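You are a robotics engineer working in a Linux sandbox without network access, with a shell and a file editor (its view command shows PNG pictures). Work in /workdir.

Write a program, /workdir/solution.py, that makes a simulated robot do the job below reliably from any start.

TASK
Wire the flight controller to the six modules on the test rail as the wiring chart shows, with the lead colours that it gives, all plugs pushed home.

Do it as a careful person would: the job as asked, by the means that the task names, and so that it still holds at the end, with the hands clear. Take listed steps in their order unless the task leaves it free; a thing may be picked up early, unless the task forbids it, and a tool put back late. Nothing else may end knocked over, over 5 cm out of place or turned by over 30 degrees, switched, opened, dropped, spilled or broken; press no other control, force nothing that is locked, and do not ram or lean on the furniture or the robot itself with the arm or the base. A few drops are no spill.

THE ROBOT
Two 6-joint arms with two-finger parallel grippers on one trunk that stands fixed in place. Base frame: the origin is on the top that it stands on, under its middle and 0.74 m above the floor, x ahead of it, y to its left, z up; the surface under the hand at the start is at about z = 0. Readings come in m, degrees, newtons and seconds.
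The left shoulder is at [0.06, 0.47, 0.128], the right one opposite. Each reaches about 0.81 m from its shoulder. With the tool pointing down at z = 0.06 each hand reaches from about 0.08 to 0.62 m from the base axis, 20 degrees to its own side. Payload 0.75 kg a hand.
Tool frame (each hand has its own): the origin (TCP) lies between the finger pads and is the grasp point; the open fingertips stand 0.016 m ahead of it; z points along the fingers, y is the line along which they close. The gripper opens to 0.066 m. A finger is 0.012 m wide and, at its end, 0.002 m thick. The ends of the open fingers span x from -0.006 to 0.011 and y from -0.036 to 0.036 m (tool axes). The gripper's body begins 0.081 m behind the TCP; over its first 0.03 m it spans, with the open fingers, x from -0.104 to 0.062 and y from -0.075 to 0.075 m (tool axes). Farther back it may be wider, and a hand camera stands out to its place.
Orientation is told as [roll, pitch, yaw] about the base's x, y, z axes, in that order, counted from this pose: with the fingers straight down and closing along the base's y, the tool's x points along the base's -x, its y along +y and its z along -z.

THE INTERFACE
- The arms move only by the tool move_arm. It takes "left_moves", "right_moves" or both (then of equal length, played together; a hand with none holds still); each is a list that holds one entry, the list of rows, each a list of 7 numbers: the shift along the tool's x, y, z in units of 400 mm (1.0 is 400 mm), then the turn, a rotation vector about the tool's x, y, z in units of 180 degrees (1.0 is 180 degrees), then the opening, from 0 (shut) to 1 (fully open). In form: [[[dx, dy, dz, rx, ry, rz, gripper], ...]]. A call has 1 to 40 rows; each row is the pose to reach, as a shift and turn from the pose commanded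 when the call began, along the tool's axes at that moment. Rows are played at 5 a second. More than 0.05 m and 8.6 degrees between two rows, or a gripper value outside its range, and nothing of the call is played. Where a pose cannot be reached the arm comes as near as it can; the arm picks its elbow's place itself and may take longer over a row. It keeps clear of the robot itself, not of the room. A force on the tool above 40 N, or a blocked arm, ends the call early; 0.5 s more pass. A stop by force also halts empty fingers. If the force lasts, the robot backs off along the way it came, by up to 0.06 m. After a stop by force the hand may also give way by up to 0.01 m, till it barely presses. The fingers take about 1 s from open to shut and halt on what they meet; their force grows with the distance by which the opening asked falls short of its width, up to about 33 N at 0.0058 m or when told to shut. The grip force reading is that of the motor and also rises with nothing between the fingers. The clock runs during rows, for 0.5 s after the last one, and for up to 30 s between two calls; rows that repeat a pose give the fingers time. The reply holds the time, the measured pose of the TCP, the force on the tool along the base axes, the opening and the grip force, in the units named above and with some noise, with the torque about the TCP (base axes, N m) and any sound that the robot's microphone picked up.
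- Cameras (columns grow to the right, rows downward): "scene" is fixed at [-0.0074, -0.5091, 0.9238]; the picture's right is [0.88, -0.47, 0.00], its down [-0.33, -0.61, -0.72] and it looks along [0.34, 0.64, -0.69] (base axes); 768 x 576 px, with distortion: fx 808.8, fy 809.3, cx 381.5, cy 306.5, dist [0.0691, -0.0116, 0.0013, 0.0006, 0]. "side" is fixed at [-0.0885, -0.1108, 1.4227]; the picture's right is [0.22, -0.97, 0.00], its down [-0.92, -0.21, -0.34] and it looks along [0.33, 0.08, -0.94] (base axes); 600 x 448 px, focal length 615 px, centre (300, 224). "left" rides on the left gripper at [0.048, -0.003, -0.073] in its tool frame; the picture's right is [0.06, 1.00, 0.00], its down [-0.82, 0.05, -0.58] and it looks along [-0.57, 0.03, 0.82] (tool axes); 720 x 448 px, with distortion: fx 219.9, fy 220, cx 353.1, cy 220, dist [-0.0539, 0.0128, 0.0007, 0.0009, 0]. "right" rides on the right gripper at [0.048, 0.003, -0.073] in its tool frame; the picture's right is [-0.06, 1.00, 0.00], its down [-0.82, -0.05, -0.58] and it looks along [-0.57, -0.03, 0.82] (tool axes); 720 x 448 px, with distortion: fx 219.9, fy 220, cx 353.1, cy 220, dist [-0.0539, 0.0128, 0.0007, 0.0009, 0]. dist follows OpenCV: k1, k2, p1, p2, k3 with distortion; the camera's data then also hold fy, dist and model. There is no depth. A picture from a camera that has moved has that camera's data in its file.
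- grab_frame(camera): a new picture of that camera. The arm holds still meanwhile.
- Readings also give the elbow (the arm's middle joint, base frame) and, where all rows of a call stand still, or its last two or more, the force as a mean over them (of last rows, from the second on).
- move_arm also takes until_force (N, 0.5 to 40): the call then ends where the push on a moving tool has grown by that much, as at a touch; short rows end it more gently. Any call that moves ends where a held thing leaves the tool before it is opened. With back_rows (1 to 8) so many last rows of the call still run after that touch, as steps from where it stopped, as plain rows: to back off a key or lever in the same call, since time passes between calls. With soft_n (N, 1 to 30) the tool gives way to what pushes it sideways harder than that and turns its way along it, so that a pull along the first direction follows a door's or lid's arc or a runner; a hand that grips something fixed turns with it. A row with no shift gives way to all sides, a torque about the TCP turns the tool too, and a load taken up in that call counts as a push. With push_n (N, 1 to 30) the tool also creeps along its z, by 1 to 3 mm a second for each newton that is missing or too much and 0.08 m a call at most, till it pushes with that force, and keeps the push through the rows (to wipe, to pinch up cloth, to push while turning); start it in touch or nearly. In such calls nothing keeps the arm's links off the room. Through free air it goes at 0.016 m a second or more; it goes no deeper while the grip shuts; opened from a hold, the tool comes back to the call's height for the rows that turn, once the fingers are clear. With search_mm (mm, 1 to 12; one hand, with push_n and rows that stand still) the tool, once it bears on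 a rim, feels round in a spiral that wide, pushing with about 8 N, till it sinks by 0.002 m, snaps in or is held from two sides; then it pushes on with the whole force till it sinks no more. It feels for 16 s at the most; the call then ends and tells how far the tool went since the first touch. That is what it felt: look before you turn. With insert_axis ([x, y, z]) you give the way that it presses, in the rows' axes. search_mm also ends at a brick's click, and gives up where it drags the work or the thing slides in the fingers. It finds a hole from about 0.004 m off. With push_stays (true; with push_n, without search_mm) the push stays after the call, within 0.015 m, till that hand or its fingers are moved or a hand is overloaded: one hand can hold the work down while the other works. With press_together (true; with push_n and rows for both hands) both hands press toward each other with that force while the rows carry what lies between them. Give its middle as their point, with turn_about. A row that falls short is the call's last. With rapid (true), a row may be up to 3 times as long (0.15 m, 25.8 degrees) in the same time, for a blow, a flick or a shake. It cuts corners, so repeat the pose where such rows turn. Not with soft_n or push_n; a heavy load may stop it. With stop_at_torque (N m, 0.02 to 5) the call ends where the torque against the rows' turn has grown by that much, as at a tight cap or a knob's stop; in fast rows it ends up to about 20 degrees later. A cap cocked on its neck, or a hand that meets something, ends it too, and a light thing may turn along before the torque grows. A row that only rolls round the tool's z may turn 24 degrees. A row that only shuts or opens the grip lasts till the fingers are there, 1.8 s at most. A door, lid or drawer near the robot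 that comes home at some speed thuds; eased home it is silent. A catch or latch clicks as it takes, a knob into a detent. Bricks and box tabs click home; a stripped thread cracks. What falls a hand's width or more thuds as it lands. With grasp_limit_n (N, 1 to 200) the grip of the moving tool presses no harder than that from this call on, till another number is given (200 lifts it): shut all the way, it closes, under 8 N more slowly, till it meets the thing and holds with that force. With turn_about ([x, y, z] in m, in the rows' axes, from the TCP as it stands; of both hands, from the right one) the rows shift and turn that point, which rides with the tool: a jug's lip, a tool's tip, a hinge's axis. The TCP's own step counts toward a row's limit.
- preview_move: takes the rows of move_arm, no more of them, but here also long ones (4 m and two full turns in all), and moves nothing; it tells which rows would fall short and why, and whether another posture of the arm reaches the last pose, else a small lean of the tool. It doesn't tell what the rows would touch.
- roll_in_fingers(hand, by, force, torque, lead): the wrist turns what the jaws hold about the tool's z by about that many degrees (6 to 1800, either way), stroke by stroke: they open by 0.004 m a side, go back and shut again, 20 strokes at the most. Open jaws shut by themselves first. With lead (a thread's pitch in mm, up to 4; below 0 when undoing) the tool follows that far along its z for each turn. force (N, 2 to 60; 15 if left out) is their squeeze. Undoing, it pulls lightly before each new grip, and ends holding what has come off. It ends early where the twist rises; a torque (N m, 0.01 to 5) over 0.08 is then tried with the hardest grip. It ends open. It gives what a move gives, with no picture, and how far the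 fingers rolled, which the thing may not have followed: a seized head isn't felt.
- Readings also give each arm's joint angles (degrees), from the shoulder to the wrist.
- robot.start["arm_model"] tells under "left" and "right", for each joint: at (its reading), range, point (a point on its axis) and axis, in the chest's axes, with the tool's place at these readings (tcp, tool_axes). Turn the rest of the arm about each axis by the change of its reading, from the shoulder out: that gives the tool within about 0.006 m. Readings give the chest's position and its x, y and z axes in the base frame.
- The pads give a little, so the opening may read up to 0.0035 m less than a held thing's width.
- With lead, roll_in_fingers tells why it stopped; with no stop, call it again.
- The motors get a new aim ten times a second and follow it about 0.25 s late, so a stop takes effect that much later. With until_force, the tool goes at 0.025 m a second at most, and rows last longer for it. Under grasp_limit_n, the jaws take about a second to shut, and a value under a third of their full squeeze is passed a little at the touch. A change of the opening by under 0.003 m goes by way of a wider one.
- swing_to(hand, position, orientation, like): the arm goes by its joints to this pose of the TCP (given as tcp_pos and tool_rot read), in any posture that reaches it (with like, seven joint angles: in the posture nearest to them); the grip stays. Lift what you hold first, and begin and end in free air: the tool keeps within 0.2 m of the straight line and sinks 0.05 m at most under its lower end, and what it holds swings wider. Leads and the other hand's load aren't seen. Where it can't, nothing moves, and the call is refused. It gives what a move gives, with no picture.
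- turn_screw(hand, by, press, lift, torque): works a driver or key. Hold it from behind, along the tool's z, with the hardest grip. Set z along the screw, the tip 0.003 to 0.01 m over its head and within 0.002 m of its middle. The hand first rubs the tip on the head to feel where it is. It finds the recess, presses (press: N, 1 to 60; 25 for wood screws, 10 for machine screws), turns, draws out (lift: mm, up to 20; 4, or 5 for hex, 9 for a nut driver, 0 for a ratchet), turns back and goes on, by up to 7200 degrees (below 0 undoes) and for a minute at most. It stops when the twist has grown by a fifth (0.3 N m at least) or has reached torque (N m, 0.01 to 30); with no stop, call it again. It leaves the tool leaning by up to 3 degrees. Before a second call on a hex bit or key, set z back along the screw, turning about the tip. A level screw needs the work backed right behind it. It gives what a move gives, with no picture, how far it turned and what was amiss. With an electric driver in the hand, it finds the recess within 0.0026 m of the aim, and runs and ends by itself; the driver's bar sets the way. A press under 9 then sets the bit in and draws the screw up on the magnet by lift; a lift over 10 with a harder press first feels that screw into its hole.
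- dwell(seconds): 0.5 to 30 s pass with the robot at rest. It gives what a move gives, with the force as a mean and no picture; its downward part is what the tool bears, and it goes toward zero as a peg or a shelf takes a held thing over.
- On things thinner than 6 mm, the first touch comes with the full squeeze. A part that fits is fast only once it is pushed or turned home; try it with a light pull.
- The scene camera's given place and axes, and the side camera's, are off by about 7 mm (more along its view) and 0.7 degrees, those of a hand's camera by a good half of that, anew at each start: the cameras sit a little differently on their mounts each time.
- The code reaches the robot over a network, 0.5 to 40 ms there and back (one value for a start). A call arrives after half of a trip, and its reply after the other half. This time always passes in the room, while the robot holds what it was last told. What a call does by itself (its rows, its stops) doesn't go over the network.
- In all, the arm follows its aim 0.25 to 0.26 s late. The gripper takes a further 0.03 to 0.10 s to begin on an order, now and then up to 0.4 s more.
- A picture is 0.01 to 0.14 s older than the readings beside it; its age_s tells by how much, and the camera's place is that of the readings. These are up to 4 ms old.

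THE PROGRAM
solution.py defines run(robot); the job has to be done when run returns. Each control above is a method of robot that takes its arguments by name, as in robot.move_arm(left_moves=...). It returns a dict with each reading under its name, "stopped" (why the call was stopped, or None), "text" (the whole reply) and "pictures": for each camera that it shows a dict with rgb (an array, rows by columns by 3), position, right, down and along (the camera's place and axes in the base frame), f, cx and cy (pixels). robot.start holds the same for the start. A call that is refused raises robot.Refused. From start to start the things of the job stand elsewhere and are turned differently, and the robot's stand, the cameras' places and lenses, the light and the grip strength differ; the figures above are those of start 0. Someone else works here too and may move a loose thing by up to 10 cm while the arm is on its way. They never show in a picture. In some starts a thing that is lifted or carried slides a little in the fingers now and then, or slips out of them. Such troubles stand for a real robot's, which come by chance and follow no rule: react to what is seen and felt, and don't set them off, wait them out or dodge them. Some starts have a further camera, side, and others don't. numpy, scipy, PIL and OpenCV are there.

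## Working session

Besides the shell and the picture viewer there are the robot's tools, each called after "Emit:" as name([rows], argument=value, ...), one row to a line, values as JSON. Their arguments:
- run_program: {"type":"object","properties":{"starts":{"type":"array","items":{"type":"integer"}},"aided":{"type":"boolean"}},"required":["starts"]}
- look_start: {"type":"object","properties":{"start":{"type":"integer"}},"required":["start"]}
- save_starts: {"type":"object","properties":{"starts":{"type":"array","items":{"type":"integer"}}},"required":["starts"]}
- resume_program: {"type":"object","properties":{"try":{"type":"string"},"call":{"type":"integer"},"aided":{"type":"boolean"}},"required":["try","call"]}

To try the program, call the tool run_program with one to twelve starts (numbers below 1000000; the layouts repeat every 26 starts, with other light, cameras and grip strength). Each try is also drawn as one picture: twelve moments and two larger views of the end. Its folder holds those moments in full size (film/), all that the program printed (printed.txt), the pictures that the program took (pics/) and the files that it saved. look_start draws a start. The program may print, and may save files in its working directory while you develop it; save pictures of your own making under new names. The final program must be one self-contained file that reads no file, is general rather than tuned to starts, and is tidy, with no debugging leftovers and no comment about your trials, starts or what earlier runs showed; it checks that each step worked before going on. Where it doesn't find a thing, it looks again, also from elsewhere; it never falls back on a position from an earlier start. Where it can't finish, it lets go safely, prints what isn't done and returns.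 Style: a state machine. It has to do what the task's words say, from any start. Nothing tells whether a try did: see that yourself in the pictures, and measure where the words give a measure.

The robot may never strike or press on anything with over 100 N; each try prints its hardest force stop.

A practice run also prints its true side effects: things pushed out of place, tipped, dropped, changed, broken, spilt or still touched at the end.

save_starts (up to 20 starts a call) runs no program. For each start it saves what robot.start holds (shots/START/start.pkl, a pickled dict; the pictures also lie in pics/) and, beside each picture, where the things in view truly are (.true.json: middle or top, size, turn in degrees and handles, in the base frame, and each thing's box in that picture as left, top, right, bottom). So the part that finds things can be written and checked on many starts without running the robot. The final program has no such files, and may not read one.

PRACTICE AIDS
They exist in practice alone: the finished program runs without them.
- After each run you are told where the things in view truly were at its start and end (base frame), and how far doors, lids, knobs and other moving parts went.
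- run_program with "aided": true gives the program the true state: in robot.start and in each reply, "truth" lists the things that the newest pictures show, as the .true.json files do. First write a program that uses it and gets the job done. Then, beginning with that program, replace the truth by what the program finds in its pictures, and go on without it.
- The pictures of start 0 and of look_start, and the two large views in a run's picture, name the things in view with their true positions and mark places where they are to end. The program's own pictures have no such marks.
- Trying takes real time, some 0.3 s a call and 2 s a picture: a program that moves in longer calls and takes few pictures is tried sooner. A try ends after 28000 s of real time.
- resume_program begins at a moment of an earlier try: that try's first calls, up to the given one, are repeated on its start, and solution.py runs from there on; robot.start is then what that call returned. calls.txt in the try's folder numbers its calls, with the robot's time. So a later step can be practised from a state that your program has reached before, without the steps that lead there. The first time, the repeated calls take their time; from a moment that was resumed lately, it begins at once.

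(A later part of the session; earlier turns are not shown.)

```bash
cd /workdir && cat src/80_job.py
```

```text
# --------------------------------------------------------------------------- the job

OVERVIEWS = [(-0.05, 0.19, 0.16, -15, 0), (-0.07, -0.10, 0.15, -3, 0), (-0.17, -0.15, 0.16, -15, 0),
             (-0.25, -0.04, 0.17, -25, 0), (-0.15, 0.11, 0.17, -20, 0)]
WIDE_VIEWS = [(-0.14, 0.33, 0.17, -15, 0), (0.0, 0.30, 0.17, 0, 0), (-0.03, -0.15, 0.17, 20, -45), (-0.20, -0.24, 0.17, 10, -90)]
CHECK_VIEWS = [(-0.03, y, 0.075, 25, 0) for y in (0.215, 0.135, 0.045, -0.045, -0.135)] + [(-0.04, -0.185, 0.075, 30, -15)]


class Job:
    """The state machine: each state is a method that returns the next one."""

    def __init__(self, robot):
        self.arms = self.left, self.right = Arm(robot, "left"), Arm(robot, "right")
        self.arm, self.wiring, self.home, self.record = self.left, {}, set(), Record()
        self.planner = self.current = self.step = self.plug = self.held = None
        self.steps, self.tries, self.crowded = 0, 0, False

    def run(self, state):
        while state:
            trace("state", self, state.__name__)  #dev
            state = state()

    # -- helpers

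    def rise(self, height=0.11):
        if self.arm.tool[2, 3] < height - 0.02:
            self.arm.move(shifted(self.arm.tool, (0, 0, height - self.arm.tool[2, 3])))

    def park(self):
        self.rise()
        self.arm.move(self.arm.frame @ view_pose(REST[self.arm.name]), grip=1.0, speed=0.24)

    def use(self, arm):
        if arm is not self.arm:
            self.park()
        self.arm = arm
        self.rise()

    def look_from(self, views):
        self.use(self.left)
        pictures = []
        for view in views:
            self.arm.move(view_pose(view), grip=1.0, speed=0.24, rest=1)
            pictures.append(self.arm.look())
        return pictures

    def plugged(self):
        return [(colour, socket) for colour, sockets in self.wiring.items() for socket in sockets if socket in self.home]

    def verify(self):
        """Look closely at the plugs that count as home, and strike off those that aren't."""
        pictures = self.look_from(CHECK_VIEWS)
        for colour, socket in self.plugged():
            plug, score = fit_plug(best_views(pictures, seated(socket)), colour, seated(socket), SEATED_SPREAD)
            gap = seated(socket)[0, 3] - plug[0, 3]
            trace("note", "verify", colour, socket, round(gap * 1000, 1), round(score, 2))  #dev
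            if score < 0.3 or (score > 0.55 and gap > 0.0025):
                self.home.remove(socket)

    def plan_with(self, pictures, margin=0.0):
        """Find the leads in these pictures and pick the next step."""
        plan = Plan(pictures, margin)
        leads = [Lead(plan, colour, sockets, self.home) for colour, sockets in self.wiring.items()]
        self.planner = Planner(self.arms, leads, self.record)
        colours = [colour for colour in self.wiring if self.record.setbacks[colour] < MOST_SETBACKS]
        self.current, self.step = self.planner.next_step(colours, self.current) or (None, None)
        trace("step", self)  #dev

    def let_go(self):
        self.arm.fingers(0.022, rest=3)
        self.arm.move(self.arm.tool @ pose(place=(0, 0, -0.025)), speed=0.05)

    def setback(self, why):
        """Note that a step failed; a lead whose plugs keep failing is to be laid down anew."""
        colour = self.step.lead.colour
        print(f"{colour} lead: {why}")
        trace("note", "SETBACK", colour, why)  #dev
        self.record.setbacks[colour] += 1
        if self.record.setbacks[colour] % 3 == 0:
            self.record.awkward.add(colour)
        return self.scan

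    def see_held(self):
        """Measure how the plug lies in the fingers. False if it doesn't show there as it should."""
        picture = self.arm.look()
        pitch = np.degrees(np.arctan2(self.held[2, 0], -self.held[0, 0]))
        starts = [picture.tool @ pose(euler(180, more - pitch, 180), self.held[:3, 3] * [1, 0, 1]) for more in (0, -12, 12)]
        plug, score = max((fit_plug([picture], self.step.lead.colour, start, HELD_SPREAD) for start in starts), key=lambda fit: fit[1])
        trace("note", "held", show(inverse(picture.tool) @ plug), round(score, 2))  #dev
        if score > 0.5:
            self.held = inverse(picture.tool) @ plug
        return score > 0.55

    def allowance(self):
        """Where to aim from a socket's middle: the tip tends to sink, and to stray away from the shoulder."""
        away = seated(self.step.socket)[:3, 3] - self.arm.shoulder
        return np.array([0, -0.0008 * away[1] / np.linalg.norm(away), 0.0003])

    def hand_at(self, gap, up=0.0):
        """The hand's pose with the plug's tip so far before its socket."""
        return shifted(seated(self.step.socket, TIP - BODY_HALF[0] + gap), self.allowance() + (0, 0, up)) @ inverse(self.held)

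    def can_insert(self):
        """Whether the plug, as it now lies in the fingers, can be pushed home."""
        if not self.see_held():
            return False
        hand = self.hand_at(BODY_HALF[0] - TIP)
        hand = shifted(hand, (-0.001, 0, 0))
        return (self.arm.stretch(hand) < MOST_STRETCH + 0.01 and abs(self.held[0, 3] - FINGER_END[0]) < 0.009
                and has_room(self.arms, hand, 0.02, [seated(socket) for socket in self.home]))

    def tip_miss(self):
        return apply(self.arm.tool @ self.held, (TIP, 0, 0)) - (0, SOCKET_Y[self.step.socket], SOCKET_Z)

    # -- states: getting to know the bench

    def survey(self):
        self.park()
        for arm in (self.right, self.left):
            self.use(arm)
            if not any(find_rail(arm) for _ in range(3)):
                print(f"The {arm.name} hand's camera doesn't find the rail.")
                return self.finish
        return self.study_chart

    def study_chart(self):
        self.wiring = read_chart(self.left) or {}
        for _ in range(2):
            self.wiring = self.wiring or (find_rail(self.left) and read_chart(self.left)) or {}
        if not self.wiring:
            print("The wiring chart can't be read.")
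        return self.scan if self.wiring else self.finish

    def scan(self):
        self.steps += 1
        if len(self.home) == len(SOCKET_Y) or self.steps > MOST_STEPS:
            return self.check
        pictures = self.look_from(OVERVIEWS)
        popped = [arm.has_heard("pop") for arm in self.arms]
        scores = [max([agreement(picture, colour, seated(socket)) or 0 for picture in best_views(pictures, seated(socket))], default=0)
                  for colour, socket in self.plugged()]
        trace("note", "seated", np.round(scores, 2), popped)  #dev
        if any(popped) or min(scores, default=1) < 0.3:
            self.verify()
        self.plan_with(pictures)
        if self.step is None or any(lead.open and not len(lead.points) for lead in self.planner.all_leads):
            self.plan_with(pictures + self.look_from(WIDE_VIEWS), 0.1)
        if self.step is None:
            self.steps, self.record = self.steps + 10, Record()
            return self.scan
        self.use(self.step.arm)
        return self.pinch if isinstance(self.step, Hoist) else self.inspect

    # -- states: laying a lead down anew

    def pinch(self):
        arm, pinch = self.arm, self.step.pinch
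        place = pinch.place

        def hand(height):
            return fingers_at((*place, PINCH_Z + height), pinch.tilt, pinch.yaw)

        arm.move(hand(0.10), hand(0.03), grip=CABLE_OPENING / FULL_OPENING, rest=1)
        for height in (0.02, 0.015):
            aside = cable_aside(arm.look(), self.step.lead.colour, place, pinch.yaw)
            place = place + (aside or 0) * towards(pinch.yaw + 90)
            arm.creep(hand(height))
            if abs(aside or 0) < 0.003:
                break
        if aside is not None:
            arm.creep(hand(0.008)) and arm.creep(hand(0), free=False) and arm.ease()
            arm.fingers(CABLE_GRIP, rest=4)
            arm.look()  #dev
            if CABLE_GRIP + 0.0005 < arm.opening < 0.0045:
                return self.hoist
            self.let_go()
        self.record.missed = np.r_[self.record.missed, [pinch.place]]
        return self.setback("its cable isn't where it was" if aside is None else "the fingers didn't get its cable alone")

    def hoist(self):
        arm, colour = self.arm, self.step.lead.colour
        peel, carry, lay = hoist_path(self.step)
        done = arm.move(*peel, speed=0.08) and arm.move(*carry, speed=0.1, rest=4) and arm.move(*lay, speed=0.06)
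        if not done and arm.opening > CABLE_GRIP + 0.0003:
            arm.move(shifted(arm.tool, (min(-0.08 - arm.tool[0, 3], 0), 0, 0.04 - arm.tool[2, 3])), speed=0.06)
        self.let_go()
        self.record.hoists[colour] += 1
        self.record.awkward.discard(colour)
        self.record.on_top.add(colour)
        return self.scan if done else self.setback("its cable slipped or caught while it was lifted")

    # -- states: plugging in

    def inspect(self):
        arm, take, colour = self.arm, self.step, self.step.lead.colour
        hand, back = grasp_on(take.plug, take.tilt), -0.015 * take.plug[:3, 0] * [1, 1, 0]
        arm.move(shifted(hand, (0, 0, 0.10)), shifted(hand, back + (0, 0, 0.06)), grip=PLUG_OPENING / FULL_OPENING, rest=1)
        pictures = [arm.look()]
        fits = [fit_plug(pictures, colour, take.plug @ pose(euler(roll, 0, 0)), LOOSE_SPREAD, (0.006, 0.004, 0.002, 0.001, 0.001))
                for roll in (0, 90)]
        trace("note", "near", *[f"{show(plug)} {score:.2f};" for plug, score in fits])  #dev
        plug, score = fits[int(fits[1][1] > fits[0][1] + 0.03)]
        if score < 0.5:
            return self.setback("its plug isn't where it was")
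        arm.move(shifted(grasp_on(plug, take.tilt), (0, 0, 0.024)), speed=0.08, rest=1)
        pictures.append(arm.look())
        plug, score = fit_plug(pictures, colour, plug, LOOSE_SPREAD)
        self.plug = upright(plug)
        trace("note", "close", show(self.plug), round(score, 2))  #dev
        if abs(roll_of(plug)) > 35 or cable_over(pictures[0], colour, self.plug):
            self.record.awkward.add(colour)
            return self.setback("its plug lies on its side or under a cable")
        self.crowded = self.plug[2, 3] < 0.009 and cable_beside(pictures[0], self.plug)
        return self.grasp

    def grasp(self):
        arm, take = self.arm, self.step
        hand = grasp_on(self.plug, take.tilt, 0.004 if self.crowded else 0.0013)
        for height in (0.017, 0.011, 0.005, 0.001):
            arm.creep(shifted(hand, (0, 0, height)))
        if not arm.settle(hand, 0.001, 2) and np.linalg.norm(arm.miss(hand)[:3]) > 0.0045:
            arm.look()  #dev
            return self.setback("the fingers didn't get down beside its plug")
        arm.fingers(0, rest=4)
        self.held = inverse(arm.tool) @ self.plug
        if not 0.0118 < arm.opening < 0.0148:
            arm.look()  #dev
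            self.let_go()
            return self.setback("the fingers didn't get its plug squarely")
        if in_socket(self.plug):
            arm.move(shifted(arm.tool, (-0.02, 0, 0)), speed=0.04)
        if not arm.move(shifted(arm.tool, (0, 0, 0.045)), speed=0.06):
            return self.drop_off
        self.tries = 0
        return self.carry if take.direct and not self.crowded and self.can_insert() else self.lay_down

    def carry(self):
        arm = self.arm
        if not (arm.move(self.hand_at(0.04, 0.035), self.hand_at(0.034), speed=0.12) and arm.creep(self.hand_at(0.026))):
            return self.drop_off
        return self.align if self.can_insert() else self.drop_off

    def align(self):
        arm = self.arm
        for leeway in (0.0009, 0.001, 0.0011, 0.0013):
            if not all(arm.creep(self.hand_at(gap), slack=0.0012) for gap in (0.019, 0.014, 0.010, 0.0065, 0.003)):
                break
            trace("note", "tip", (self.tip_miss() * 1000).round(1))  #dev
            if np.abs(self.tip_miss() - self.allowance())[1:].max() < leeway:
                return self.insert
            arm.move(self.hand_at(0.028), speed=0.05)
        return self.withdraw

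    def insert(self):
        arm = self.arm
        arm.has_heard("snap")
        arm.creep(self.hand_at(-0.001), slack=0.0012, free=False)
        trace("note", "touch", (self.tip_miss() * 1000).round(1))  #dev
        if np.abs(self.tip_miss()[1:]).max() < 0.0019:
            arm.play([arm.aim], rest=1, push_n=15, search_mm=3, insert_axis=arm.tool[0, :3].tolist())
        trace("note", "in", self.step.socket, arm.name, self.step.tilt, (self.tip_miss() * 1000).round(1), "snap" in arm.heard)  #dev
        if not arm.has_heard("snap"):
            arm.look()  #dev
            self.record.misfits[self.step.socket, arm.name, self.step.tilt] += 0.2
            return self.withdraw
        self.home.add(self.step.socket)
        self.record.on_top.clear()
        self.let_go()
        return self.scan

    def withdraw(self):
        self.tries += 1
        self.arm.move(shifted(self.arm.tool, (-0.026 - self.tip_miss()[0], 0, 0)), speed=0.04)
        return self.align if self.tries < 5 and self.can_insert() else self.drop_off

    def drop_off(self):
        """The plug can't go in as it is held, or has left the fingers."""
        self.setback("its plug didn't go in" if self.arm.opening > 0.004 else "its plug slipped from the fingers")
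        return self.lay_down

    def lay_down(self):
        arm, take = self.arm, self.step
        hands = (grasp_on(place, take.tilt) for place in self.planner.plug_places(take))
        hand = next((hand for hand in hands if has_room(self.arms, hand, PLUG_OPENING, self.planner.other_plugs(take.plug)) and arm.reaches(hand)),
                    shifted(grasp_on(self.plug, take.tilt), (-0.04 * in_socket(self.plug), 0, 0)))
        lowest = apply(hand @ self.held, np.r_[PARTS["shell"], PARTS["body"]])[:, 2].min()
        hand = shifted(hand, (0, 0, max(0.001, 0.001 - lowest)))
        if arm.opening > 0.004:
            lifted = shifted(arm.tool, (0, 0, max(0.06 - arm.tool[2, 3], 0)))
            arm.move(lifted, shifted(hand, (0, 0, 0.04)), shifted(hand, (0, 0, 0.008)), speed=0.1) and arm.creep(hand, free=False)
        self.let_go()
        return self.scan

    # -- states: the end

    def check(self):
        self.verify()
        return self.finish if len(self.home) == len(SOCKET_Y) or self.steps > MOST_STEPS else self.scan

    def finish(self):
        self.park()
        missing = [colour for colour in LEADS if not self.home.issuperset(self.wiring.get(colour, [None]))]
        print(f"Not wired: the {', '.join(missing)} lead(s)." if missing else "All six leads are wired.")
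        trace("note", "END", self.steps, dict(self.record.hoists), dict(self.record.setbacks))  #dev


def run(robot):
    job = Job(robot)
    job.run(job.survey)
```

```bash
cd /workdir && cat src/00_head.py src/10_geometry.py src/20_picture.py src/30_arm.py
```

```text
"""Wire the flight controller to the six modules on the test rail, as the wiring chart shows."""
import functools
import itertools
from collections import Counter, namedtuple

import cv2
import numpy as np
from scipy.optimize import least_squares, linear_sum_assignment
from scipy.sparse import coo_matrix
from scipy.sparse.csgraph import connected_components
from scipy.spatial.distance import cdist
from scipy.spatial.transform import Rotation

# The robot (m, s, radians).
FINGERS_DOWN = np.diag([-1.0, 1.0, -1.0])
FULL_OPENING = 0.066
ROW_TIME, ROW_TURN = 0.2, np.radians(7)
EASY_STRETCH, MOST_STRETCH, HAND_RANGE = 0.92, 0.965, 0.585
TRUNK_RADIUS, FOOT_RADIUS = 0.045, 0.075
FINGER_END = np.array([0.003, 0.0, 0.016])          # middle of the fingers' ends, tool axes
FINGER_OUTLINE = np.array([[-0.010, -0.0002, -0.058], [-0.0025, -0.0002, 0.0163], [0.0085, -0.0002, 0.0165],
                           [0.0085, 0.002, 0.0165], [0.017, 0.028, -0.030], [0.019, 0.07, -0.040]])
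JOINT_LEAD = np.radians([[-0.2, -0.9, -0.45, -0.15, -0.3, -0.2], [0.2, 0.2, 0.45, 0.35, 0.2, 0.2]])
LEAD_RANGE = np.radians([0.4, 1.2, 0.8, 0.8, 0.6, 0.5])
ERROR_SPREAD = np.array([1e-5] + [0.035] * 5 + [0.007] * 3 + [0.004] * 2 + [0.008])

# The rail, in its own frame: x = 0 is its face, y = 0 the controller's middle, z = 0 the bench.
PORT_Y = 0.029 * (2.5 - np.arange(6))
MODULE_Y = np.array([0.245, 0.190, 0.135, -0.135, -0.190, -0.245])
SOCKET_Y = np.r_[PORT_Y, MODULE_Y]
SOCKET_Z = 0.021
SOCKET_RIM, SOCKET_MOUTH = np.array([0.0128, 0.0074]), np.array([0.0110, 0.0056])

# A plug, in its own frame: x toward its tip from the middle of its body, y along its width.
BODY_HALF, TIP = np.array([0.010, 0.007, 0.005]), 0.017
CABLE_RADIUS, CABLE_LENGTH, CABLE_STEP, CABLE_STEPS = 0.00175, 0.34, 0.005, 68
PLAN_STEP, PLAN_Z = 0.001, 0.004

# Paints as they look in white light, and how far (degrees) their hue may stray.
PAINTS = {"red": ((180, 35, 35), 11), "orange": ((235, 115, 38), 11), "yellow": ((205, 168, 25), 13),
          "green": ((50, 140, 68), 22), "blue": ((48, 100, 200), 20), "purple": ((78, 44, 150), 18)}
CONTROLLER_PAINT = (40, 95, 72)
LEADS = ("white", "yellow", "orange", "red", "green", "blue")
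LYING_SPREAD = (0.01, 0.01, 0.0005, 0.05, 0.05, 0.4)
LOOSE_SPREAD = (0.005, 0.005, 0.003, 0.3, 0.2, 0.2)
SEATED_SPREAD = (0.004, 0.001, 0.0007, 0.02, 0.03, 0.03)
HELD_SPREAD = (0.003, 0.0004, 0.003, 0.015, 0.2, 0.015)
RAIL_DEPTH, RAIL_END = 0.048, 0.285
BENCH_DEPTH, BENCH_END = 0.43, 0.325
RAIL_BOXES = [((-0.007, -RAIL_END, -0.01), (RAIL_DEPTH + 0.007, RAIL_END, 0.007)),
              ((0.0, -0.267, 0.0), (RAIL_DEPTH, 0.267, 0.046)),
              ((0.008, -0.262, 0.0), (RAIL_DEPTH, 0.262, 0.058)),
              ((0.018, 0.115, 0.0), (RAIL_DEPTH, 0.155, 0.085)), ((0.018, -0.155, 0.0), (RAIL_DEPTH, -0.115, 0.085))]

# Handling.
TILTS = (0, 10, 20, 30)
PLUG_OPENING, CABLE_OPENING, PINCH_Z = 0.024, 0.016, -0.0003
CABLE_GRIP = 0.0012                                 # the opening that is asked for a gentle hold on a cable
MOST_HOISTS, MOST_SETBACKS, MOST_STEPS = 4, 10, 70
MAP_CORNER, MAP_STEP, MAP_SHAPE = np.array([0.14, 0.48]), 0.004, (170, 240)


# --------------------------------------------------------------------------- geometry

def pose(rotation=np.eye(3), place=(0, 0, 0)):
    matrix = np.eye(4)
    matrix[:3, :3], matrix[:3, 3] = rotation, place
    return matrix


def turn(vector):
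    return cv2.Rodrigues(np.asarray(vector, float))[0]


def turn_vector(rotation):
    return Rotation.from_matrix(rotation).as_rotvec()


def euler(roll, pitch, yaw):
    return Rotation.from_euler("xyz", [roll, pitch, yaw], degrees=True).as_matrix()


def inverse(matrix):
    return pose(matrix[:3, :3].T, -matrix[:3, :3].T @ matrix[:3, 3])


def apply(matrix, points):
    return np.asarray(points) @ matrix[:3, :3].T + matrix[:3, 3]


def shifted(matrix, shift):
    return pose(place=shift) @ matrix


def difference(goal, present):
    """Shift and turn from one pose to another, along the fixed axes."""
    return np.r_[goal[:3, 3] - present[:3, 3], turn_vector(goal[:3, :3] @ present[:3, :3].T)]


def nudged(matrix, step):
    return pose(turn(step[3:]) @ matrix[:3, :3], matrix[:3, 3] + step[:3])


def hand_pose(place, tilt=0.0, yaw=0.0):
    """The fingers point down, leaning forward by tilt, turned about the vertical by yaw (degrees)."""
    return pose(euler(0, -tilt, yaw) @ FINGERS_DOWN, place)


def wrapped(degrees):
    return (degrees + 180.0) % 360.0 - 180.0


def bearing(vectors):
    """The direction of vectors on the bench, in degrees."""
    return np.degrees(np.arctan2(vectors[..., 1], vectors[..., 0]))


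def towards(degrees):
    return np.stack([np.cos(np.radians(degrees)), np.sin(np.radians(degrees))], -1)


def vertex(before, at, after):
    """Where the parabola through three samples has its top, from the middle one."""
    bend = before - 2 * at + after
    return float(np.clip(0.5 * (before - after) / bend, -1, 1)) if bend < 0 else 0.0


# --------------------------------------------------------------------------- pictures

class Picture:
    """A hand camera's picture. Its pose follows the arm's calibration and is told in the arm's frame."""

    def __init__(self, arm, data):
        self.arm, self.rgb = arm, np.ascontiguousarray(data["rgb"])
        self.focal = np.array([data["f"], data.get("fy", data["f"])])
        self.centre = np.array([data["cx"], data["cy"]]) - 0.5
        self.dist = np.array(data.get("dist", np.zeros(5)), float)
        u, _, v = np.linalg.svd(np.stack([data["right"], data["down"], data["along"]], 1))
        self.read_pose = pose(u @ v, data["position"])
        self.read_tool, self.joints, self.opening = arm.reading, arm.joints, arm.opening
        self.features = self.layers = None
        self.refresh()

    def pose_with(self, errors):
        return self.arm.bend(self.joints, errors[:6]) @ self.read_pose @ pose(turn(errors[6:9]), errors[9:12])

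    def refresh(self):
        self.pose = self.arm.frame @ self.pose_with(self.arm.errors)
        self.tool = self.arm.frame @ self.arm.bend(self.joints, self.arm.errors[:6]) @ self.read_tool
        self.clear = self.clear_of_fingers(0.0)
        self.clear_inside = self.clear_of_fingers(0.0012)

    def pixels(self, seen):
        """Pixels of points that are given in the camera's own axes."""
        depth = np.maximum(seen[..., 2], 1e-4)
        x, y = np.clip(seen[..., 0] / depth, -4, 4), np.clip(seen[..., 1] / depth, -4, 4)
        k1, k2, p1, p2, k3 = self.dist
        r2 = x * x + y * y
        gain = 1 + r2 * (k1 + r2 * (k2 + r2 * k3))
        return self.centre + self.focal * np.stack([x * gain + 2 * p1 * x * y + p2 * (r2 + 2 * x * x),
                                                    y * gain + p1 * (r2 + 2 * y * y) + 2 * p2 * x * y], -1)

    def project(self, points):
        return self.pixels(apply(inverse(self.pose), points))

    def rays(self, pixels):
        """Unit directions through pixels, in the camera's own axes."""
        lens = np.array([[self.focal[0], 0, self.centre[0]], [0, self.focal[1], self.centre[1]], [0, 0, 1]])
        flat = cv2.undistortPointsIter(np.asarray(pixels, float).reshape(-1, 1, 2), lens, self.dist,
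                                       None, None, (3, 30, 1e-9))[:, 0]
        rays = np.c_[flat, np.ones(len(flat))]
        return rays / np.linalg.norm(rays, axis=1)[:, None]

    def shows(self, point):
        """Whether a point lies within the picture."""
        seen = apply(inverse(self.pose), point)
        pixel = self.pixels(seen)
        return bool(seen[2] > 0.02 and (pixel > 0).all() and (pixel < self.rgb.shape[1::-1]).all())

    def clear_of_fingers(self, pad):
        """1 where the gripper doesn't hide the room; with a pad, also what lies between its fingers."""
        height, width = self.rgb.shape[:2]
        clear = np.ones((height, width), np.float32)
        for side in (1, -1):
            corners = (FINGER_OUTLINE + [0, self.opening / 2 + pad, 0]) * [1, side, 1]
            outline = np.concatenate([np.linspace(a, b, 8) for a, b in zip(corners, corners[1:])])
            line = self.project(apply(self.tool, outline))
            edge = width if side > 0 else -1
            line = np.r_[[[line[0, 0], height]], line, [[edge, line[-1, 1]], [edge, height]]]
            cv2.fillPoly(clear, [np.round(line * 8).astype(np.int32)], 0, shift=3)
        return clear

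    def sample(self, layer, points):
        """A layer of the picture, read where a grid of points falls; 0 outside it."""
        return read_at(layer, self.project(points))


def read_at(layer, pixels):
    """A layer's values at a list or a grid of pixels; 0 outside it."""
    pixels = np.asarray(pixels, np.float32)
    return cv2.remap(layer, pixels[..., 0], pixels[..., 1], cv2.INTER_LINEAR).reshape(pixels.shape[:-1] + layer.shape[2:])


def grid(origin, across, down, columns, rows):
    """Points of a plane, one for each pixel of a flat view of it."""
    return (np.asarray(origin) + np.arange(columns)[None, :, None] * np.asarray(across)
            + np.arange(rows)[:, None, None] * np.asarray(down))


# --------------------------------------------------------------------------- the arm

class Arm:
    """One arm. Poses are true ones, in the rail's frame once that is known; 'reading' and 'aim' are the motors'."""

    def __init__(self, robot, name):
        self.robot, self.name = robot, name
        model = robot.start["arm_model"][name]
        chest = np.array(robot.start["chest position"])
        self.used = [j for j, axis in enumerate(model["axis"]) if np.any(axis)]
        self.axes = np.array(model["axis"])[self.used]
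        self.axes /= np.linalg.norm(self.axes, axis=1)[:, None]
        self.points = np.array(model["point"])[self.used] + chest
        self.zero = np.radians(model["at"])[self.used]
        self.limits = np.radians(model["range"])[self.used]
        u, _, v = np.linalg.svd(np.array(model["tool_axes"]).T)
        self.tool_at_zero = pose(u @ v, np.array(model["tcp"]) + chest)
        self.wrist = apply(inverse(self.tool_at_zero), self.points[4])
        self.length = np.linalg.norm(self.points[[2, 4]] - self.points[[1, 2]], axis=1).sum()
        self.errors, self.heard = np.zeros(12), ""
        self.frame = np.eye(4)
        self.read(robot.start)
        self.aim, self.aim_known, self.grip = self.reading, False, min(1.0, self.opening / FULL_OPENING)
        self.lead, self.way = JOINT_LEAD.copy(), np.zeros(6, int)
        self.survey, self.room, self.white, self.mat = [], None, None, None

    # -- kinematics

    def chain(self, joints):
        """The tool's pose and its Jacobian."""
        link, lines = np.eye(4), []
        for axis, point, angle in zip(self.axes, self.points, joints - self.zero):
            lines.append((link[:3, :3] @ axis, apply(link, point)))
            rotation = turn(axis * angle)
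            link = link @ pose(rotation, point - rotation @ point)
        tool = link @ self.tool_at_zero
        axes, points = np.array(lines).transpose(1, 0, 2)
        return tool, np.c_[np.cross(axes, tool[:3, 3] - points), axes].T

    def bend(self, joints, offsets):
        """What offsets of the joints do to the hand."""
        return self.chain(joints + offsets)[0] @ inverse(self.chain(joints)[0])

    def solve(self, goal, joints):
        """Joint angles for a pose, and how far (m) they fall short of it."""
        weight = np.array([1, 1, 1, 0.2, 0.2, 0.2])
        for _ in range(40):
            tool, jacobian = self.chain(joints)
            miss, jacobian = weight * difference(goal, tool), weight[:, None] * jacobian
            if np.linalg.norm(miss) < 1e-6:
                break
            step = np.linalg.solve(jacobian.T @ jacobian + 1e-5 * np.eye(6), jacobian.T @ miss)
            joints = np.clip(joints + step / max(1, np.abs(step).max() / 0.3), *self.limits.T)
        return joints, np.linalg.norm(miss)

    def joints_for(self, goal, start=None):
        """The joint readings at which the hand truly has this pose, and how far they fall short."""
        joints, short = self.solve(inverse(self.frame) @ goal, (self.joints if start is None else start) + self.errors[:6])
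        return joints - self.errors[:6], short

    def stretch(self, goal):
        """The share of its length that the arm needs for a pose."""
        return np.linalg.norm(apply(goal, self.wrist) - self.shoulder) / self.length

    def reaches(self, *goals):
        """Whether the hand can go through these poses, one after the other."""
        joints = self.joints
        for goal in goals:
            if self.stretch(goal) > MOST_STRETCH:
                return False
            joints, short = self.joints_for(goal, joints)
            if short > 1e-4 or np.minimum(joints - self.limits[:, 0], self.limits[:, 1] - joints).min() < np.radians(3):
                return False
        return True

    def leaned(self, goal):
        """A pose in free air, its fingers leaned outward as far as the arm's length asks."""
        axis = np.cross(goal[:3, 3] - self.shoulder, (0, 0, 1))
        trials = [pose(turn(axis / np.linalg.norm(axis) * angle) @ goal[:3, :3], goal[:3, 3]) for angle in np.radians(range(0, 41, 5))]
        return next((trial for trial in trials if self.stretch(trial) < EASY_STRETCH), trials[-1])

    @property
    def shoulder(self):
        return apply(self.frame, self.points[1])

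    @property
    def tool(self):
        return self.frame @ self.bend(self.joints, self.errors[:6]) @ self.reading

    # -- talking to the robot

    def read(self, reply):
        name = self.name
        self.reading = pose(euler(*reply[name + "_tool_rot"]) @ FINGERS_DOWN, reply[name + "_tcp_pos"])
        self.angles = list(reply[name + "_joint angles"])
        self.joints = self.solve(self.reading, np.radians(self.angles)[self.used])[0]
        self.opening, self.squeeze = reply[name + "_opening"], reply[name + "_grip_force"]
        self.force = np.array(reply[name + "_contact_force"])
        self.stopped, self.text = reply["stopped"], reply["text"]
        self.heard += "".join(line for line in self.text.splitlines() if line.startswith("heard"))

    def look(self):
        picture = Picture(self, self.robot.grab_frame(camera=self.name)["pictures"][self.name])
        trace("picture", picture)  #dev
        return picture

    def has_heard(self, sound):
        """Whether this sound came since it was last asked for."""
        heard, self.heard = sound in self.heard, self.heard.replace(sound, "")
        return heard

    def renew_aim(self):
        """At the start, and after a stop or a push, the robot holds an aim that it doesn't tell: give it a new one."""
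        self.aim, self.aim_known = self.reading, False
        angles = Rotation.from_matrix(self.aim[:3, :3] @ FINGERS_DOWN).as_euler("xyz", degrees=True)
        try:
            self.read(self.robot.swing_to(hand=self.name, position=self.aim[:3, 3].tolist(), orientation=angles.tolist(), like=self.angles))
        except self.robot.Refused:
            trace("note", "REFUSED swing", __import__("sys").exc_info()[1])  #dev
            return
        trace("move", self, 0, {"swing": 1})  #dev
        self.aim_known = not self.stopped

    def play(self, aims, grip=None, speed=0.2, rest=0, **options):
        """Lead the motors' aim through these poses. False if the call was stopped."""
        self.grip = self.grip if grip is None else grip
        path, last = [], self.aim
        for aim in aims:
            step = difference(aim, last)
            count = max(np.linalg.norm(step[:3]) / (speed * ROW_TIME), np.linalg.norm(step[3:]) / ROW_TURN, 1)
            count = int(np.ceil(count - 1e-6))
            path += [nudged(last, step * (k + 1) / count) for k in range(count)]
            last = aim
        path += path[-1:] * rest
        for first in range(0, len(path), 40):
            part = [inverse(self.aim) @ aim for aim in path[first:first + 40]]
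            rows = [np.r_[row[:3, 3] / 0.4, turn_vector(row[:3, :3]) / np.pi, self.grip].tolist() for row in part]
            self.read(self.robot.move_arm(**{self.name + "_moves": [rows]}, **options))
            self.aim = path[first + len(rows) - 1]
            trace("move", self, len(rows), options)  #dev
            if self.stopped or "push_n" in options:
                self.renew_aim()
                return False
        return True

    # -- moving against the joints' friction

    def note_leads(self, before, learning):
        """Each joint trails its aim by a lead that depends on the way it moves; keep those up to date."""
        lead, went = self.solve(self.aim, self.joints)[0] - self.joints, self.joints - before
        trace("lead", self, lead, went)  #dev
        for j in np.flatnonzero(np.abs(went) > np.radians(0.04)):
            self.way[j] = way = int(went[j] > 0)
            if learning[j]:
                change = 0.7 * (lead[j] - self.lead[way, j])
                self.lead[:, j] += np.where(np.arange(2) == way, change, 0.5 * change)
        self.lead = np.clip(self.lead, JOINT_LEAD - LEAD_RANGE, JOINT_LEAD + LEAD_RANGE)

    def move(self, *goals, **options):
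        """Go through true poses; the hand ends some millimetres off."""
        if not self.aim_known:
            self.renew_aim()
        aims, joints = [], self.joints
        for goal in goals:
            before, joints = joints, self.joints_for(goal, joints)[0]
            way = np.clip((joints - before) / np.radians(0.5), -1, 1)
            aims.append(self.chain(joints + self.lead.mean(0) + 0.4 * way * (self.lead[1] - self.lead[0]))[0])
        if not self.play(aims, **options):
            return False
        self.note_leads(before, np.abs(joints - before) > np.radians(1.5))
        return True

    def creep(self, goal, slack=0.0008, free=True, **options):
        """One short step to a true pose, through free air or not. A joint turns back only if it is off by more than the slack."""
        before, wanted = self.joints, self.joints_for(goal)[0]
        lever = np.maximum(np.linalg.norm(self.chain(before)[1][:3], axis=0), 0.06)
        way, every = (wanted > before).astype(int), np.arange(6)
        moving = np.abs(wanted - before) * lever > np.where(way == self.way, 0.00015, slack)
        aimed = np.where(moving, wanted + self.lead[way, every], self.solve(self.aim, before)[0])
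        if not self.play([self.chain(aimed)[0]], **{"speed": 0.025, **options}):
            return False
        moving &= free
        stuck = moving & (np.abs(self.joints - before) < np.radians(0.04))
        self.lead[way, every] += stuck * (2 * way - 1) * np.minimum(np.abs(wanted - before), 0.1 * (self.lead[1] - self.lead[0]))
        self.note_leads(before, moving)
        return True

    def miss(self, goal):
        return difference(goal, self.tool)

    def settle(self, goal, within=0.001, tries=4, **options):
        """Creep till the hand is that near to a true pose."""
        for _ in range(tries):
            if np.linalg.norm(self.miss(goal)[:3]) < within or not self.creep(goal, **options):
                break
        return np.linalg.norm(self.miss(goal)[:3]) < within

    def ease(self):
        """Stay, but stop pressing on what the hand touches."""
        return self.play([self.chain(self.joints + self.lead.mean(0))[0]])

    def fingers(self, opening, rest=2):
        return self.play([self.aim], grip=opening / FULL_OPENING, rest=rest)
```

```bash
cd /workdir && cat src/75_grasps.py src/77_planner.py
```

```text
# --------------------------------------------------------------------------- where a hand fits

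CHART_BOX = (pose(euler(0, 30, 0), (0.07, 0, 0)), (0, -0.21, 0), (0.03, 0.235, 0.32))


def hand_points(opening):
    """Points on the fingers, the camera and the gripper's body, in tool axes."""
    points = [(x, side * (opening / 2 + y), FINGER_END[2] - up)
              for up in (0, 0.005, 0.01, 0.017, 0.025, 0.035, 0.045, 0.056) for side in (1, -1)
              for x in np.linspace(-0.0025 - 0.1 * up, 0.0085 + 0.18 * up, 3) for y in np.linspace(0, 0.002 + 0.57 * up, 3)]
    points += itertools.product((0.035, 0.05, 0.065), (-0.02, 0, 0.02), (-0.062,))
    points += itertools.product((-0.02, 0.02), (-0.075, -0.04, 0.04, 0.075), (-0.05,))
    points += itertools.product((-0.104, -0.06), (-0.035, 0, 0.035), (-0.081, -0.11))
    return np.array(points)


def gap_to(points, frame, low, high):
    """The least distance from some points to a box; below 0 if one lies within it."""
    local = apply(inverse(frame), points)
    beyond = np.maximum(np.subtract(low, local), local - high)
    return float(np.min(np.linalg.norm(np.maximum(beyond, 0), axis=1) + np.minimum(beyond.max(1), 0)))


def has_room(arms, hand, opening, plugs=()):
    """Whether the hand, there and on its way down, stays off the rail, the chart, the robot and these plugs."""
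    points = apply(hand, hand_points(opening))
    points = np.concatenate([points + [0, 0, up] for up in (0, 0.008, 0.016, 0.024)])
    gaps = [gap_to(points, np.eye(4), *box) for box in RAIL_BOXES] + [gap_to(points, *CHART_BOX)]
    gaps += [gap_to(points, plug, (-TIP, -0.007, -0.005), (0.012, 0.007, 0.005)) for plug in plugs]
    gaps += [distances(points, place[None]).min() - radius for place, radius in posts(arms)]
    return min(gaps) > 0


def posts(arms):
    """The robot's trunk and the feet of its arms, as places on the bench with their radii."""
    return [(arms[0].frame[:2, 3], TRUNK_RADIUS)] + [(arm.shoulder[:2], FOOT_RADIUS) for arm in arms]


def fingers_at(place, tilt, yaw):
    """The hand's pose with the middle of its fingers' ends at a place."""
    return hand_pose(place, tilt, yaw) @ pose(place=-FINGER_END)


def grasp_on(plug, tilt, floor=0.0013):
    """The hand's pose with its fingers on both sides of a plug's body, their ends at least so far over the bench."""
    place = apply(plug, (-0.002, 0, 0))
    place[2] = max(place[2] - 0.002, floor + 0.0052 * np.sin(np.radians(abs(tilt))))
    return fingers_at(place, tilt, heading_of(plug))


def cable_beside(picture, plug):
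    """Whether a cable lies where the fingers would close on a plug."""
    sides = np.concatenate([grid((-0.0085, side * 0.0095, 0), (0.001, 0, 0), (0, side * 0.001, 0), 14, 7) for side in (1, -1)])
    points = apply(pose(euler(0, 0, heading_of(plug)), (*plug[:2, 3], CABLE_RADIUS)), sides)
    paint = np.max([picture.sample(shades(picture)[colour] * picture.clear, points) for colour in LEADS], 0)
    trace("note", "beside", (paint > 0.5).sum())  #dev
    return (paint > 0.5).sum() > 3


def cable_over(picture, colour, plug):
    """Whether a cable of another colour lies on a plug."""
    top = apply(plug, grid((-0.015, -0.005, BODY_HALF[2]), (0.001, 0, 0), (0, 0.001, 0), 24, 11))
    top = top[np.abs(apply(inverse(plug), top)[..., 1]) < np.interp(apply(inverse(plug), top)[..., 0], (-0.010, -0.009), (0.0012, 0.006))]
    paint = np.max([picture.sample(shades(picture)[other], top) for other in LEADS if other != colour], 0)
    trace("note", "over", (paint > 0.6).mean().round(2))  #dev
    return (paint > 0.6).mean() > 0.08


def cable_aside(picture, colour, place, yaw):
    """How far a cable lies to the left of a place, across a direction. None if it isn't there."""
    across = np.arange(-0.016, 0.0161, 0.0005)
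    points = apply(pose(euler(0, 0, yaw), (*place, CABLE_RADIUS)), grid((-0.003, across[0], 0), (0, 0.0005, 0), (0.001, 0, 0), len(across), 7))
    paint = np.convolve(picture.sample(shades(picture)[colour], points).mean(0), np.ones(5) / 5, "same")
    best = (paint - 25 * np.abs(across)).argmax()
    trace("note", "aside", across[best].round(4), paint[best].round(2))  #dev
    return across[best] if paint[best] > 0.25 else None


# --------------------------------------------------------------------------- what to do next

# A plug is taken to a socket, or with direct false to a better place; a cable is lifted by a pinch and laid down anew.
Take = namedtuple("Take", "lead arm plug socket tilt direct")
Pinch = namedtuple("Pinch", "cost place tilt yaw heading hang tips")
Hoist = namedtuple("Hoist", "lead arm pinch place heading")


def map_cells(points):
    return np.clip(np.round((MAP_CORNER - points[..., :2]) / MAP_STEP), 0, np.subtract(MAP_SHAPE, 1)).astype(np.int32)


def gaps_from(points, filled=False):
    """A map of the bench that tells the distance from some points, or from their hull (below 0 within it)."""
    free, cells = np.ones(MAP_SHAPE, np.uint8), map_cells(points)
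    if filled:
        cv2.fillConvexPoly(free, cv2.convexHull(cells[:, ::-1].copy()), 0)
    free[tuple(cells.T)] = 0
    return MAP_STEP * (cv2.distanceTransform(free, cv2.DIST_L2, 5) - filled * cv2.distanceTransform(1 - free, cv2.DIST_L2, 5))


def least_gap(gaps, points):
    return gaps[tuple(map_cells(points).T)].min()


def apart(points, place):
    return np.linalg.norm(points - place[:2], axis=-1)


class Places:
    """The ways to lay something on the bench, each with its tip at a point and turned to a heading."""

    def __init__(self, outline, headings):
        x, y, heading = (axis.ravel() for axis in np.meshgrid(np.arange(-0.30, -0.03, 0.0125), np.arange(-0.30, 0.31, 0.0125), headings))
        tip = np.c_[x, y]
        points = tip[:, None] + outline[:, :1] * towards(heading)[:, None] + outline[:, 1:] * towards(heading + 90)[:, None]
        fits = on_bench(points + (0.012, 0)).all(1) & on_bench(points).all(1)
        self.tip, self.heading, self.points = tip[fits], heading[fits], points[fits]
        self.ahead, self.left = towards(self.heading), towards(self.heading + 90)
        self.cells = map_cells(self.points) @ np.array([MAP_SHAPE[1], 1], np.int32)

    def at(self, back, left=0.0):
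        return self.tip - back * self.ahead + left * self.left

    def crowding(self, gaps, margin):
        """0 where it keeps that margin, 1 where it touches, more where it overlaps."""
        near = ramp(gaps, margin, 0.002).astype(np.float32).ravel()[self.cells]
        return near.max(1) + 2 * near.mean(1)


LEAD_PLACES = Places(np.array([(x, y) for x in np.linspace(0, -0.165, 12) for y in (-0.036, 0, 0.036)]
                              + [(-0.18, -0.022), (-0.19, 0), (-0.18, 0.022)]), range(-60, 61, 15))
PLUG_PLACES = Places(np.array([(x, y) for x in (-0.005, -0.017, -0.029) for y in (-0.012, 0, 0.012)] + [(-0.04, 0)]), range(-105, 106, 15))


def hoist_path(hoist):
    """The hand's poses to peel a pinched cable off the bench, to carry it, and to lay it down."""
    arm, pinch, place = hoist.arm, hoist.pinch, hoist.place
    swing, ahead, top = hoist.heading - pinch.heading, towards(hoist.heading) * pinch.hang, pinch.hang + 0.03
    if len(hoist.lead.open) == 2 and abs(swing) > 120:
        swing -= np.copysign(180, swing)

    def hand(point, height, share):
        return arm.leaned(fingers_at((*point, height), 0, pinch.yaw + share * swing))

    over = pinch.place + 0.75 * (pinch.tips - pinch.place)
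    over[0] = min(over[0], -0.04)
    over += (arm.shoulder[:2] - over) * max(1 - HAND_RANGE / apart(over, arm.shoulder), 0)
    return ([hand(pinch.place + along * (over - pinch.place), up * top, 0) for along, up in ((0.2, 0.27), (0.63, 0.6), (1, 1))],
            [hand((over + place + 0.9 * ahead) / 2, top, 0.5), hand(place + 0.9 * ahead, top, 1)],
            [hand(place + along * ahead, up * pinch.hang + 0.005, 1) for along, up in ((0.85, 0.9), (0.53, 0.68), (0.18, 0.32), (0, 0))])


class Planner:
    """Picks the next step. A lead is wired only once the room that it sweeps is free of the other loose ones."""

    def __init__(self, arms, leads, record):
        self.arms, self.record, self.all_leads = arms, record, leads
        self.leads = [lead for lead in leads if len(lead.points)]
        self.loose = [lead for lead in self.leads if len(lead.open) == 2]
        self.wired = [lead for lead in self.leads if len(lead.open) < 2]
        self.gaps = {lead: gaps_from(lead.points) for lead in self.leads}
        self.crowding = {lead: LEAD_PLACES.crowding(self.gaps[lead], 0.02 if lead in self.loose else 0.035) for lead in self.leads}
        self.loops = {lead: LEAD_PLACES.crowding(gaps_from(lead.loop(), True), 0.025) for lead in self.leads if lead.open}
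        self.pinch, self.unreadiness = functools.cache(self.pinch), functools.cache(self.unreadiness)
        self.hoist_to, self.hardship = functools.cache(self.hoist_to), functools.cache(self.hardship)

    def near_robot(self, hands):
        return sum(ramp(apart(hands, place), radius + 0.125, radius + 0.1) for place, radius in posts(self.arms))

    def remoteness(self, socket, hands):
        """0 where a hand that gets to this socket has an easy reach, 1 where none reaches."""
        arms = [arm for arm in self.arms if arm.stretch(grasp_on(seated(socket), TILTS[-1])) < MOST_STRETCH]
        return ramp(np.min([apart(hands, arm.shoulder) for arm in arms or self.arms], 0), HAND_RANGE - 0.055, HAND_RANGE - 0.015)

    # -- single plugs

    def other_plugs(self, plug=None):
        return [end for lead in self.leads for end in lead.ends if end is not plug]

    def take(self, lead, plug, socket):
        """The best way to take a plug: straight to its socket if an arm can. None if no hand gets at it."""
        ways = []
        for arm, tilt in itertools.product(self.arms, TILTS):
            hand = grasp_on(plug, tilt)
            stretch = arm.stretch(seated(socket) @ inverse(plug) @ hand)
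            direct = stretch < MOST_STRETCH
            cost = (abs(tilt - 20) / 40 + 0.3 * (arm is not self.arms[0]) + 10 * max(arm.stretch(hand) - EASY_STRETCH, 0)
                    + (30 * max(stretch - EASY_STRETCH, 0) if direct else 5) + self.record.misfits[socket, arm.name, tilt])
            ways.append((cost, hand, Take(lead, arm, plug, socket, tilt, direct)))
        for _, hand, take in sorted(ways, key=lambda way: way[0]):
            if abs(heading_of(plug)) < 160 and take.arm.reaches(hand) and has_room(self.arms, hand, PLUG_OPENING, self.other_plugs(plug)):
                return take
        return None

    def takes(self, lead):
        """How to take each of a lead's loose plugs, in the best order. None if the lead has to be laid down anew."""
        if len(lead.plugs) < len(lead.open) or lead.colour in self.record.awkward:
            return None
        plugs = lead.plugs[::-1] if len(lead.open) == 2 and lead.winding() < 0 else lead.plugs
        takes = [self.take(lead, plug, socket) for plug, socket in zip(plugs, lead.open)]
        if None in takes:
            return None
        if len(takes) == 2:
            outward = [side * (SOCKET_Y[take.socket] - take.plug[1, 3]) for side, take in zip((1, -1), takes)]
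            costs = [abs(way) + 10 * max(-0.02 - way, 0) + 0.3 * (not take.direct) for way, take in zip(outward, takes)]
            takes = takes[::-1] if costs[1] < costs[0] else takes
        return takes

    def plug_costs(self, lead, plug, socket, arm):
        """What speaks against each place for a plug of this lead, to be laid there by this arm."""
        places, twins = PLUG_PLACES, [end for end in lead.ends if end is not plug]
        cost = 2 * sum(places.crowding(self.gaps[other], 0.018) for other in self.leads if other is not lead)
        cost += 2 * apart(places.tip, seated(socket)[:, 3]) + np.abs(places.heading) / 150
        for twin in twins[:1]:
            half = lead.course[:CABLE_STEPS // 3] if twin is lead.ends[0] else lead.course[-CABLE_STEPS // 3:]
            slack = places.at(2 * TIP) - boot_of(twin)[:2]
            needed = np.linalg.norm(slack, axis=1) + 0.0004 * np.abs(wrapped(bearing(slack) - places.heading)) + 0.045
            cost += places.crowding(gaps_from(np.r_[half, plug_points(twin)]), 0.02) + 10 * ramp(needed, CABLE_LENGTH - 0.02, CABLE_LENGTH)
        hands = places.at(TIP + 0.06)
        return (cost + 5 * self.remoteness(socket, hands) + 10 * ramp(apart(hands, arm.shoulder), HAND_RANGE - 0.045, HAND_RANGE)
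                + 10 * self.near_robot(places.at(TIP)))

    def plug_places(self, take):
        """The poses in which to lay down a plug that doesn't go straight to its socket, the best first."""
        order = np.argsort(self.plug_costs(take.lead, take.plug, take.socket, take.arm))[:40]
        return [pose(euler(0, 0, PLUG_PLACES.heading[k]), (*PLUG_PLACES.at(TIP)[k], BODY_HALF[2])) for k in order]

    # -- whole leads

    def pinch(self, lead, arm):
        """Where this arm can pinch a cable, clear of the others: a loose lead at its middle, else near its loose end."""
        whole, way = len(lead.open) == 2, 1 if lead.plugs else -1
        course, showing, steps = lead.course[::way], lead.showing[::way], np.arange(len(lead.course))
        if len(course) < 8:
            return None
        best = 6 if not whole else CABLE_STEPS // 2 if len(lead.ends) == 1 and way == 1 else len(course) // 2
        around = np.concatenate([np.zeros((0, 2)), *map(plug_points, lead.ends)] + [other.points for other in self.leads if other is not lead])
        gaps = np.minimum(distances(course, around), (cdist(course, course) + (np.abs(steps[:, None] - steps) < 7)).min(1))
        costs = (np.abs(steps - best) / 8 + 4 * ramp(gaps, 0.018, 0.007) + 2 * ramp(showing, 0.25, 0.05)
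                 + 3 * (cdist(course, self.record.missed) < 0.015).sum(1) + 4 * self.near_robot(course))
        usable = (gaps > 0.005) & (showing > 0.05) & (apart(course, arm.shoulder) < HAND_RANGE + 0.07) & (steps > 2) & (steps < len(course) - (3 if whole else 16))
        for k in np.argsort(costs)[usable[np.argsort(costs)]][:20]:
            heading = bearing(course[k - 2] - course[k + 2])
            tips = (course[0] + course[-1]) / 2 if whole else course[0]
            hang = min(CABLE_STEP * (CABLE_STEPS // 2 + abs(k - best)) + 0.022 if whole else CABLE_STEP * k + 2 * TIP, 0.23)
            waist = bearing(course[k] - arm.shoulder[:2])
            wrist = wrapped(2 * (heading - waist)) / 2
            for tilt, yaw in itertools.product((0, 14, -14, 25, -25), (waist + wrist, waist + wrist - np.copysign(180, wrist))):
                hand = fingers_at((*course[k], PINCH_Z), tilt, yaw)
                if abs(yaw - waist) < 125 and abs(yaw) < 150 and has_room(self.arms, hand, CABLE_OPENING, self.other_plugs()) and arm.reaches(hand):
                    if whole:
                        heading += 90 * np.sign(wrapped(bearing(tips - course[k]) - heading))
                    cost = costs[k] / 4 + abs(tilt) / 60 + 0.2 * (arm is not self.arms[0])
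                    return Pinch(cost, course[k], tilt, yaw, wrapped(heading), hang, tips)
        return None

    def hardship(self, lead, arm, places):
        """What speaks against each place as the hand's way to it goes."""
        pinch = self.pinch(lead, arm)
        return (pinch.cost + 20 * self.near_robot(places.at(pinch.hang))
                + 20 * ramp(apart(places.at(0.1 * pinch.hang), arm.shoulder), HAND_RANGE, HAND_RANGE + 0.015))

    def hoist_to(self, lead, arm, places, k):
        """The step that lifts a lead to one of the places; None if the arm doesn't reach all the way."""
        pinch = self.pinch(lead, arm)
        hoist = Hoist(lead, arm, pinch, places.at(pinch.hang)[k], places.heading[k])
        return hoist if arm.reaches(*(part[-1] for part in hoist_path(hoist))) else None

    def best_hoist(self, lead, places, costs):
        """The cheapest place to which a lead can be lifted, by costs for each arm: (cost, its number, the step), or None."""
        ways = []
        for arm in self.arms:
            if self.pinch(lead, arm):
                total = costs(arm) + self.hardship(lead, arm, places)
                ways += [(total[k], k, arm) for k in np.argsort(total)[:40]]
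        for cost, k, arm in sorted(ways, key=lambda way: way[0]):
            if self.hoist_to(lead, arm, places, k):
                return cost, k, self.hoist_to(lead, arm, places, k)
        return None

    def new_place(self, lead, costs):
        costs = costs + 4 * sum(self.crowding[other] for other in self.wired)
        return self.best_hoist(lead, LEAD_PLACES, lambda arm: costs)

    def unreadiness(self, lead):
        """For each place of a lead, the steps that it would still need before it could be wired from there."""
        places, (left, right) = LEAD_PLACES, SOCKET_Y[lead.sockets]
        steps = np.maximum(ramp(places.tip[:, 1], left, left + 0.03), ramp(places.tip[:, 1], right, right - 0.03))
        steps = np.maximum(steps, ramp(places.tip[:, 0], -0.23, -0.26))
        for socket, side in zip(lead.sockets, (0.03, -0.03)):
            steps = np.maximum(steps, 0.8 * self.remoteness(socket, places.at(TIP + 0.06, side)))
        return steps + np.abs(places.heading) / 200 + apart(places.tip, np.array([0, (left + right) / 2]))

    def lies_ready(self, lead):
        left, right = SOCKET_Y[lead.sockets]
        return (right - 0.04 < np.mean([plug[1, 3] for plug in lead.plugs]) < left + 0.04 and abs(lead.winding()) == 1
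                and all(abs(heading_of(plug)) < 85 and plug[0, 3] > -0.31 for plug in lead.plugs)
                and (lead.colour in self.record.on_top or all(least_gap(self.gaps[other], lead.points) > 0.004 for other in self.wired)))

    def clear_room(self, lead, points):
        """The cost of lifting the other loose leads out of the room that this one sweeps from these points, and the steps."""
        room = gaps_from(np.concatenate([lead.loop(), points]), True)
        in_room, crowding = LEAD_PLACES.crowding(room, 0.025), {other: self.crowding[other] for other in self.loose}
        blocking = [other for other in self.loose if other is not lead and self.record.hoists[other.colour] < MOST_HOISTS
                    and least_gap(room, other.points) < 0.004]
        total, steps = 0.0, []
        while blocking:
            ways = [self.new_place(other, 4 * in_room + 3 * sum(crowding[each] for each in crowding if each is not other)
                                   + 0.7 * self.unreadiness(other) + 0.15 * sum(self.loops[each] for each in self.loops if each is not other))
                    for other in blocking]
            if not any(ways):
                return total + 6 * len(blocking), steps
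            cost, k, step = min(filter(None, ways), key=lambda way: way[0])
            total, crowding[step.lead] = total + 1 + cost, LEAD_PLACES.crowding(gaps_from(LEAD_PLACES.points[k]), 0.02)
            steps.append(step), blocking.remove(step.lead)
        return total, steps

    def options(self, lead):
        """Ways to get a loose lead wired, as (cost, first step): from where it lies, or from a place before its sockets."""
        options, tired = [], self.record.hoists[lead.colour] >= MOST_HOISTS
        takes = self.takes(lead)
        if takes:
            cost, steps = self.clear_room(lead, lead.points)
            options.append((cost + sum(not take.direct for take in takes) + 30 * (not self.lies_ready(lead)), (steps + takes)[0]))
        if not (options and (tired or options[0][0] < 1.5)):
            way = self.new_place(lead, 3 * self.unreadiness(lead) + sum(self.crowding[other] for other in self.loose if other is not lead))
            if way:
                cost, steps = self.clear_room(lead, LEAD_PLACES.points[way[1]])
                under = [step for step in steps if least_gap(self.gaps[step.lead], LEAD_PLACES.points[way[1]]) < 0.012]
                options.append((1 + 0.3 * way[0] + cost + self.record.hoists[lead.colour], steps[0] if under else way[2]))
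        return options

    def second_end(self, lead):
        """The next step for a lead with one plug home."""
        takes = self.takes(lead)
        if takes:
            return takes[0]
        plug = lead.plugs[0] if lead.plugs else None
        way = self.best_hoist(lead, PLUG_PLACES, lambda arm: self.plug_costs(lead, plug, lead.open[0], arm))
        return way and way[2]

    def next_step(self, colours, current):
        """The next step for one of the leads of these colours, the current one if possible: (its colour, the step), or None."""
        for lead in self.wired:
            step = lead.open and lead.colour in colours and self.second_end(lead)
            if step:
                return lead.colour, step
        leads = [lead for lead in self.loose if lead.colour in colours]
        for group in ([lead for lead in leads if lead.colour == current], leads):
            options = [(cost - 15 * lead.loop()[:, 0].min(), lead.colour, step) for lead in group for cost, step in self.options(lead)]
            trace("note", "options", *[f"{colour} {cost:.1f} {type(step).__name__} {step.lead.colour};" for cost, colour, step in options])  #dev
            if options:
                return min(options, key=lambda option: option[0])[1:]
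        return None


class Record:
    """What the work so far has taught."""

    def __init__(self):
        self.hoists, self.setbacks, self.misfits = Counter(), Counter(), Counter()
        self.awkward, self.on_top, self.missed = set(), set(), np.zeros((0, 2))
```

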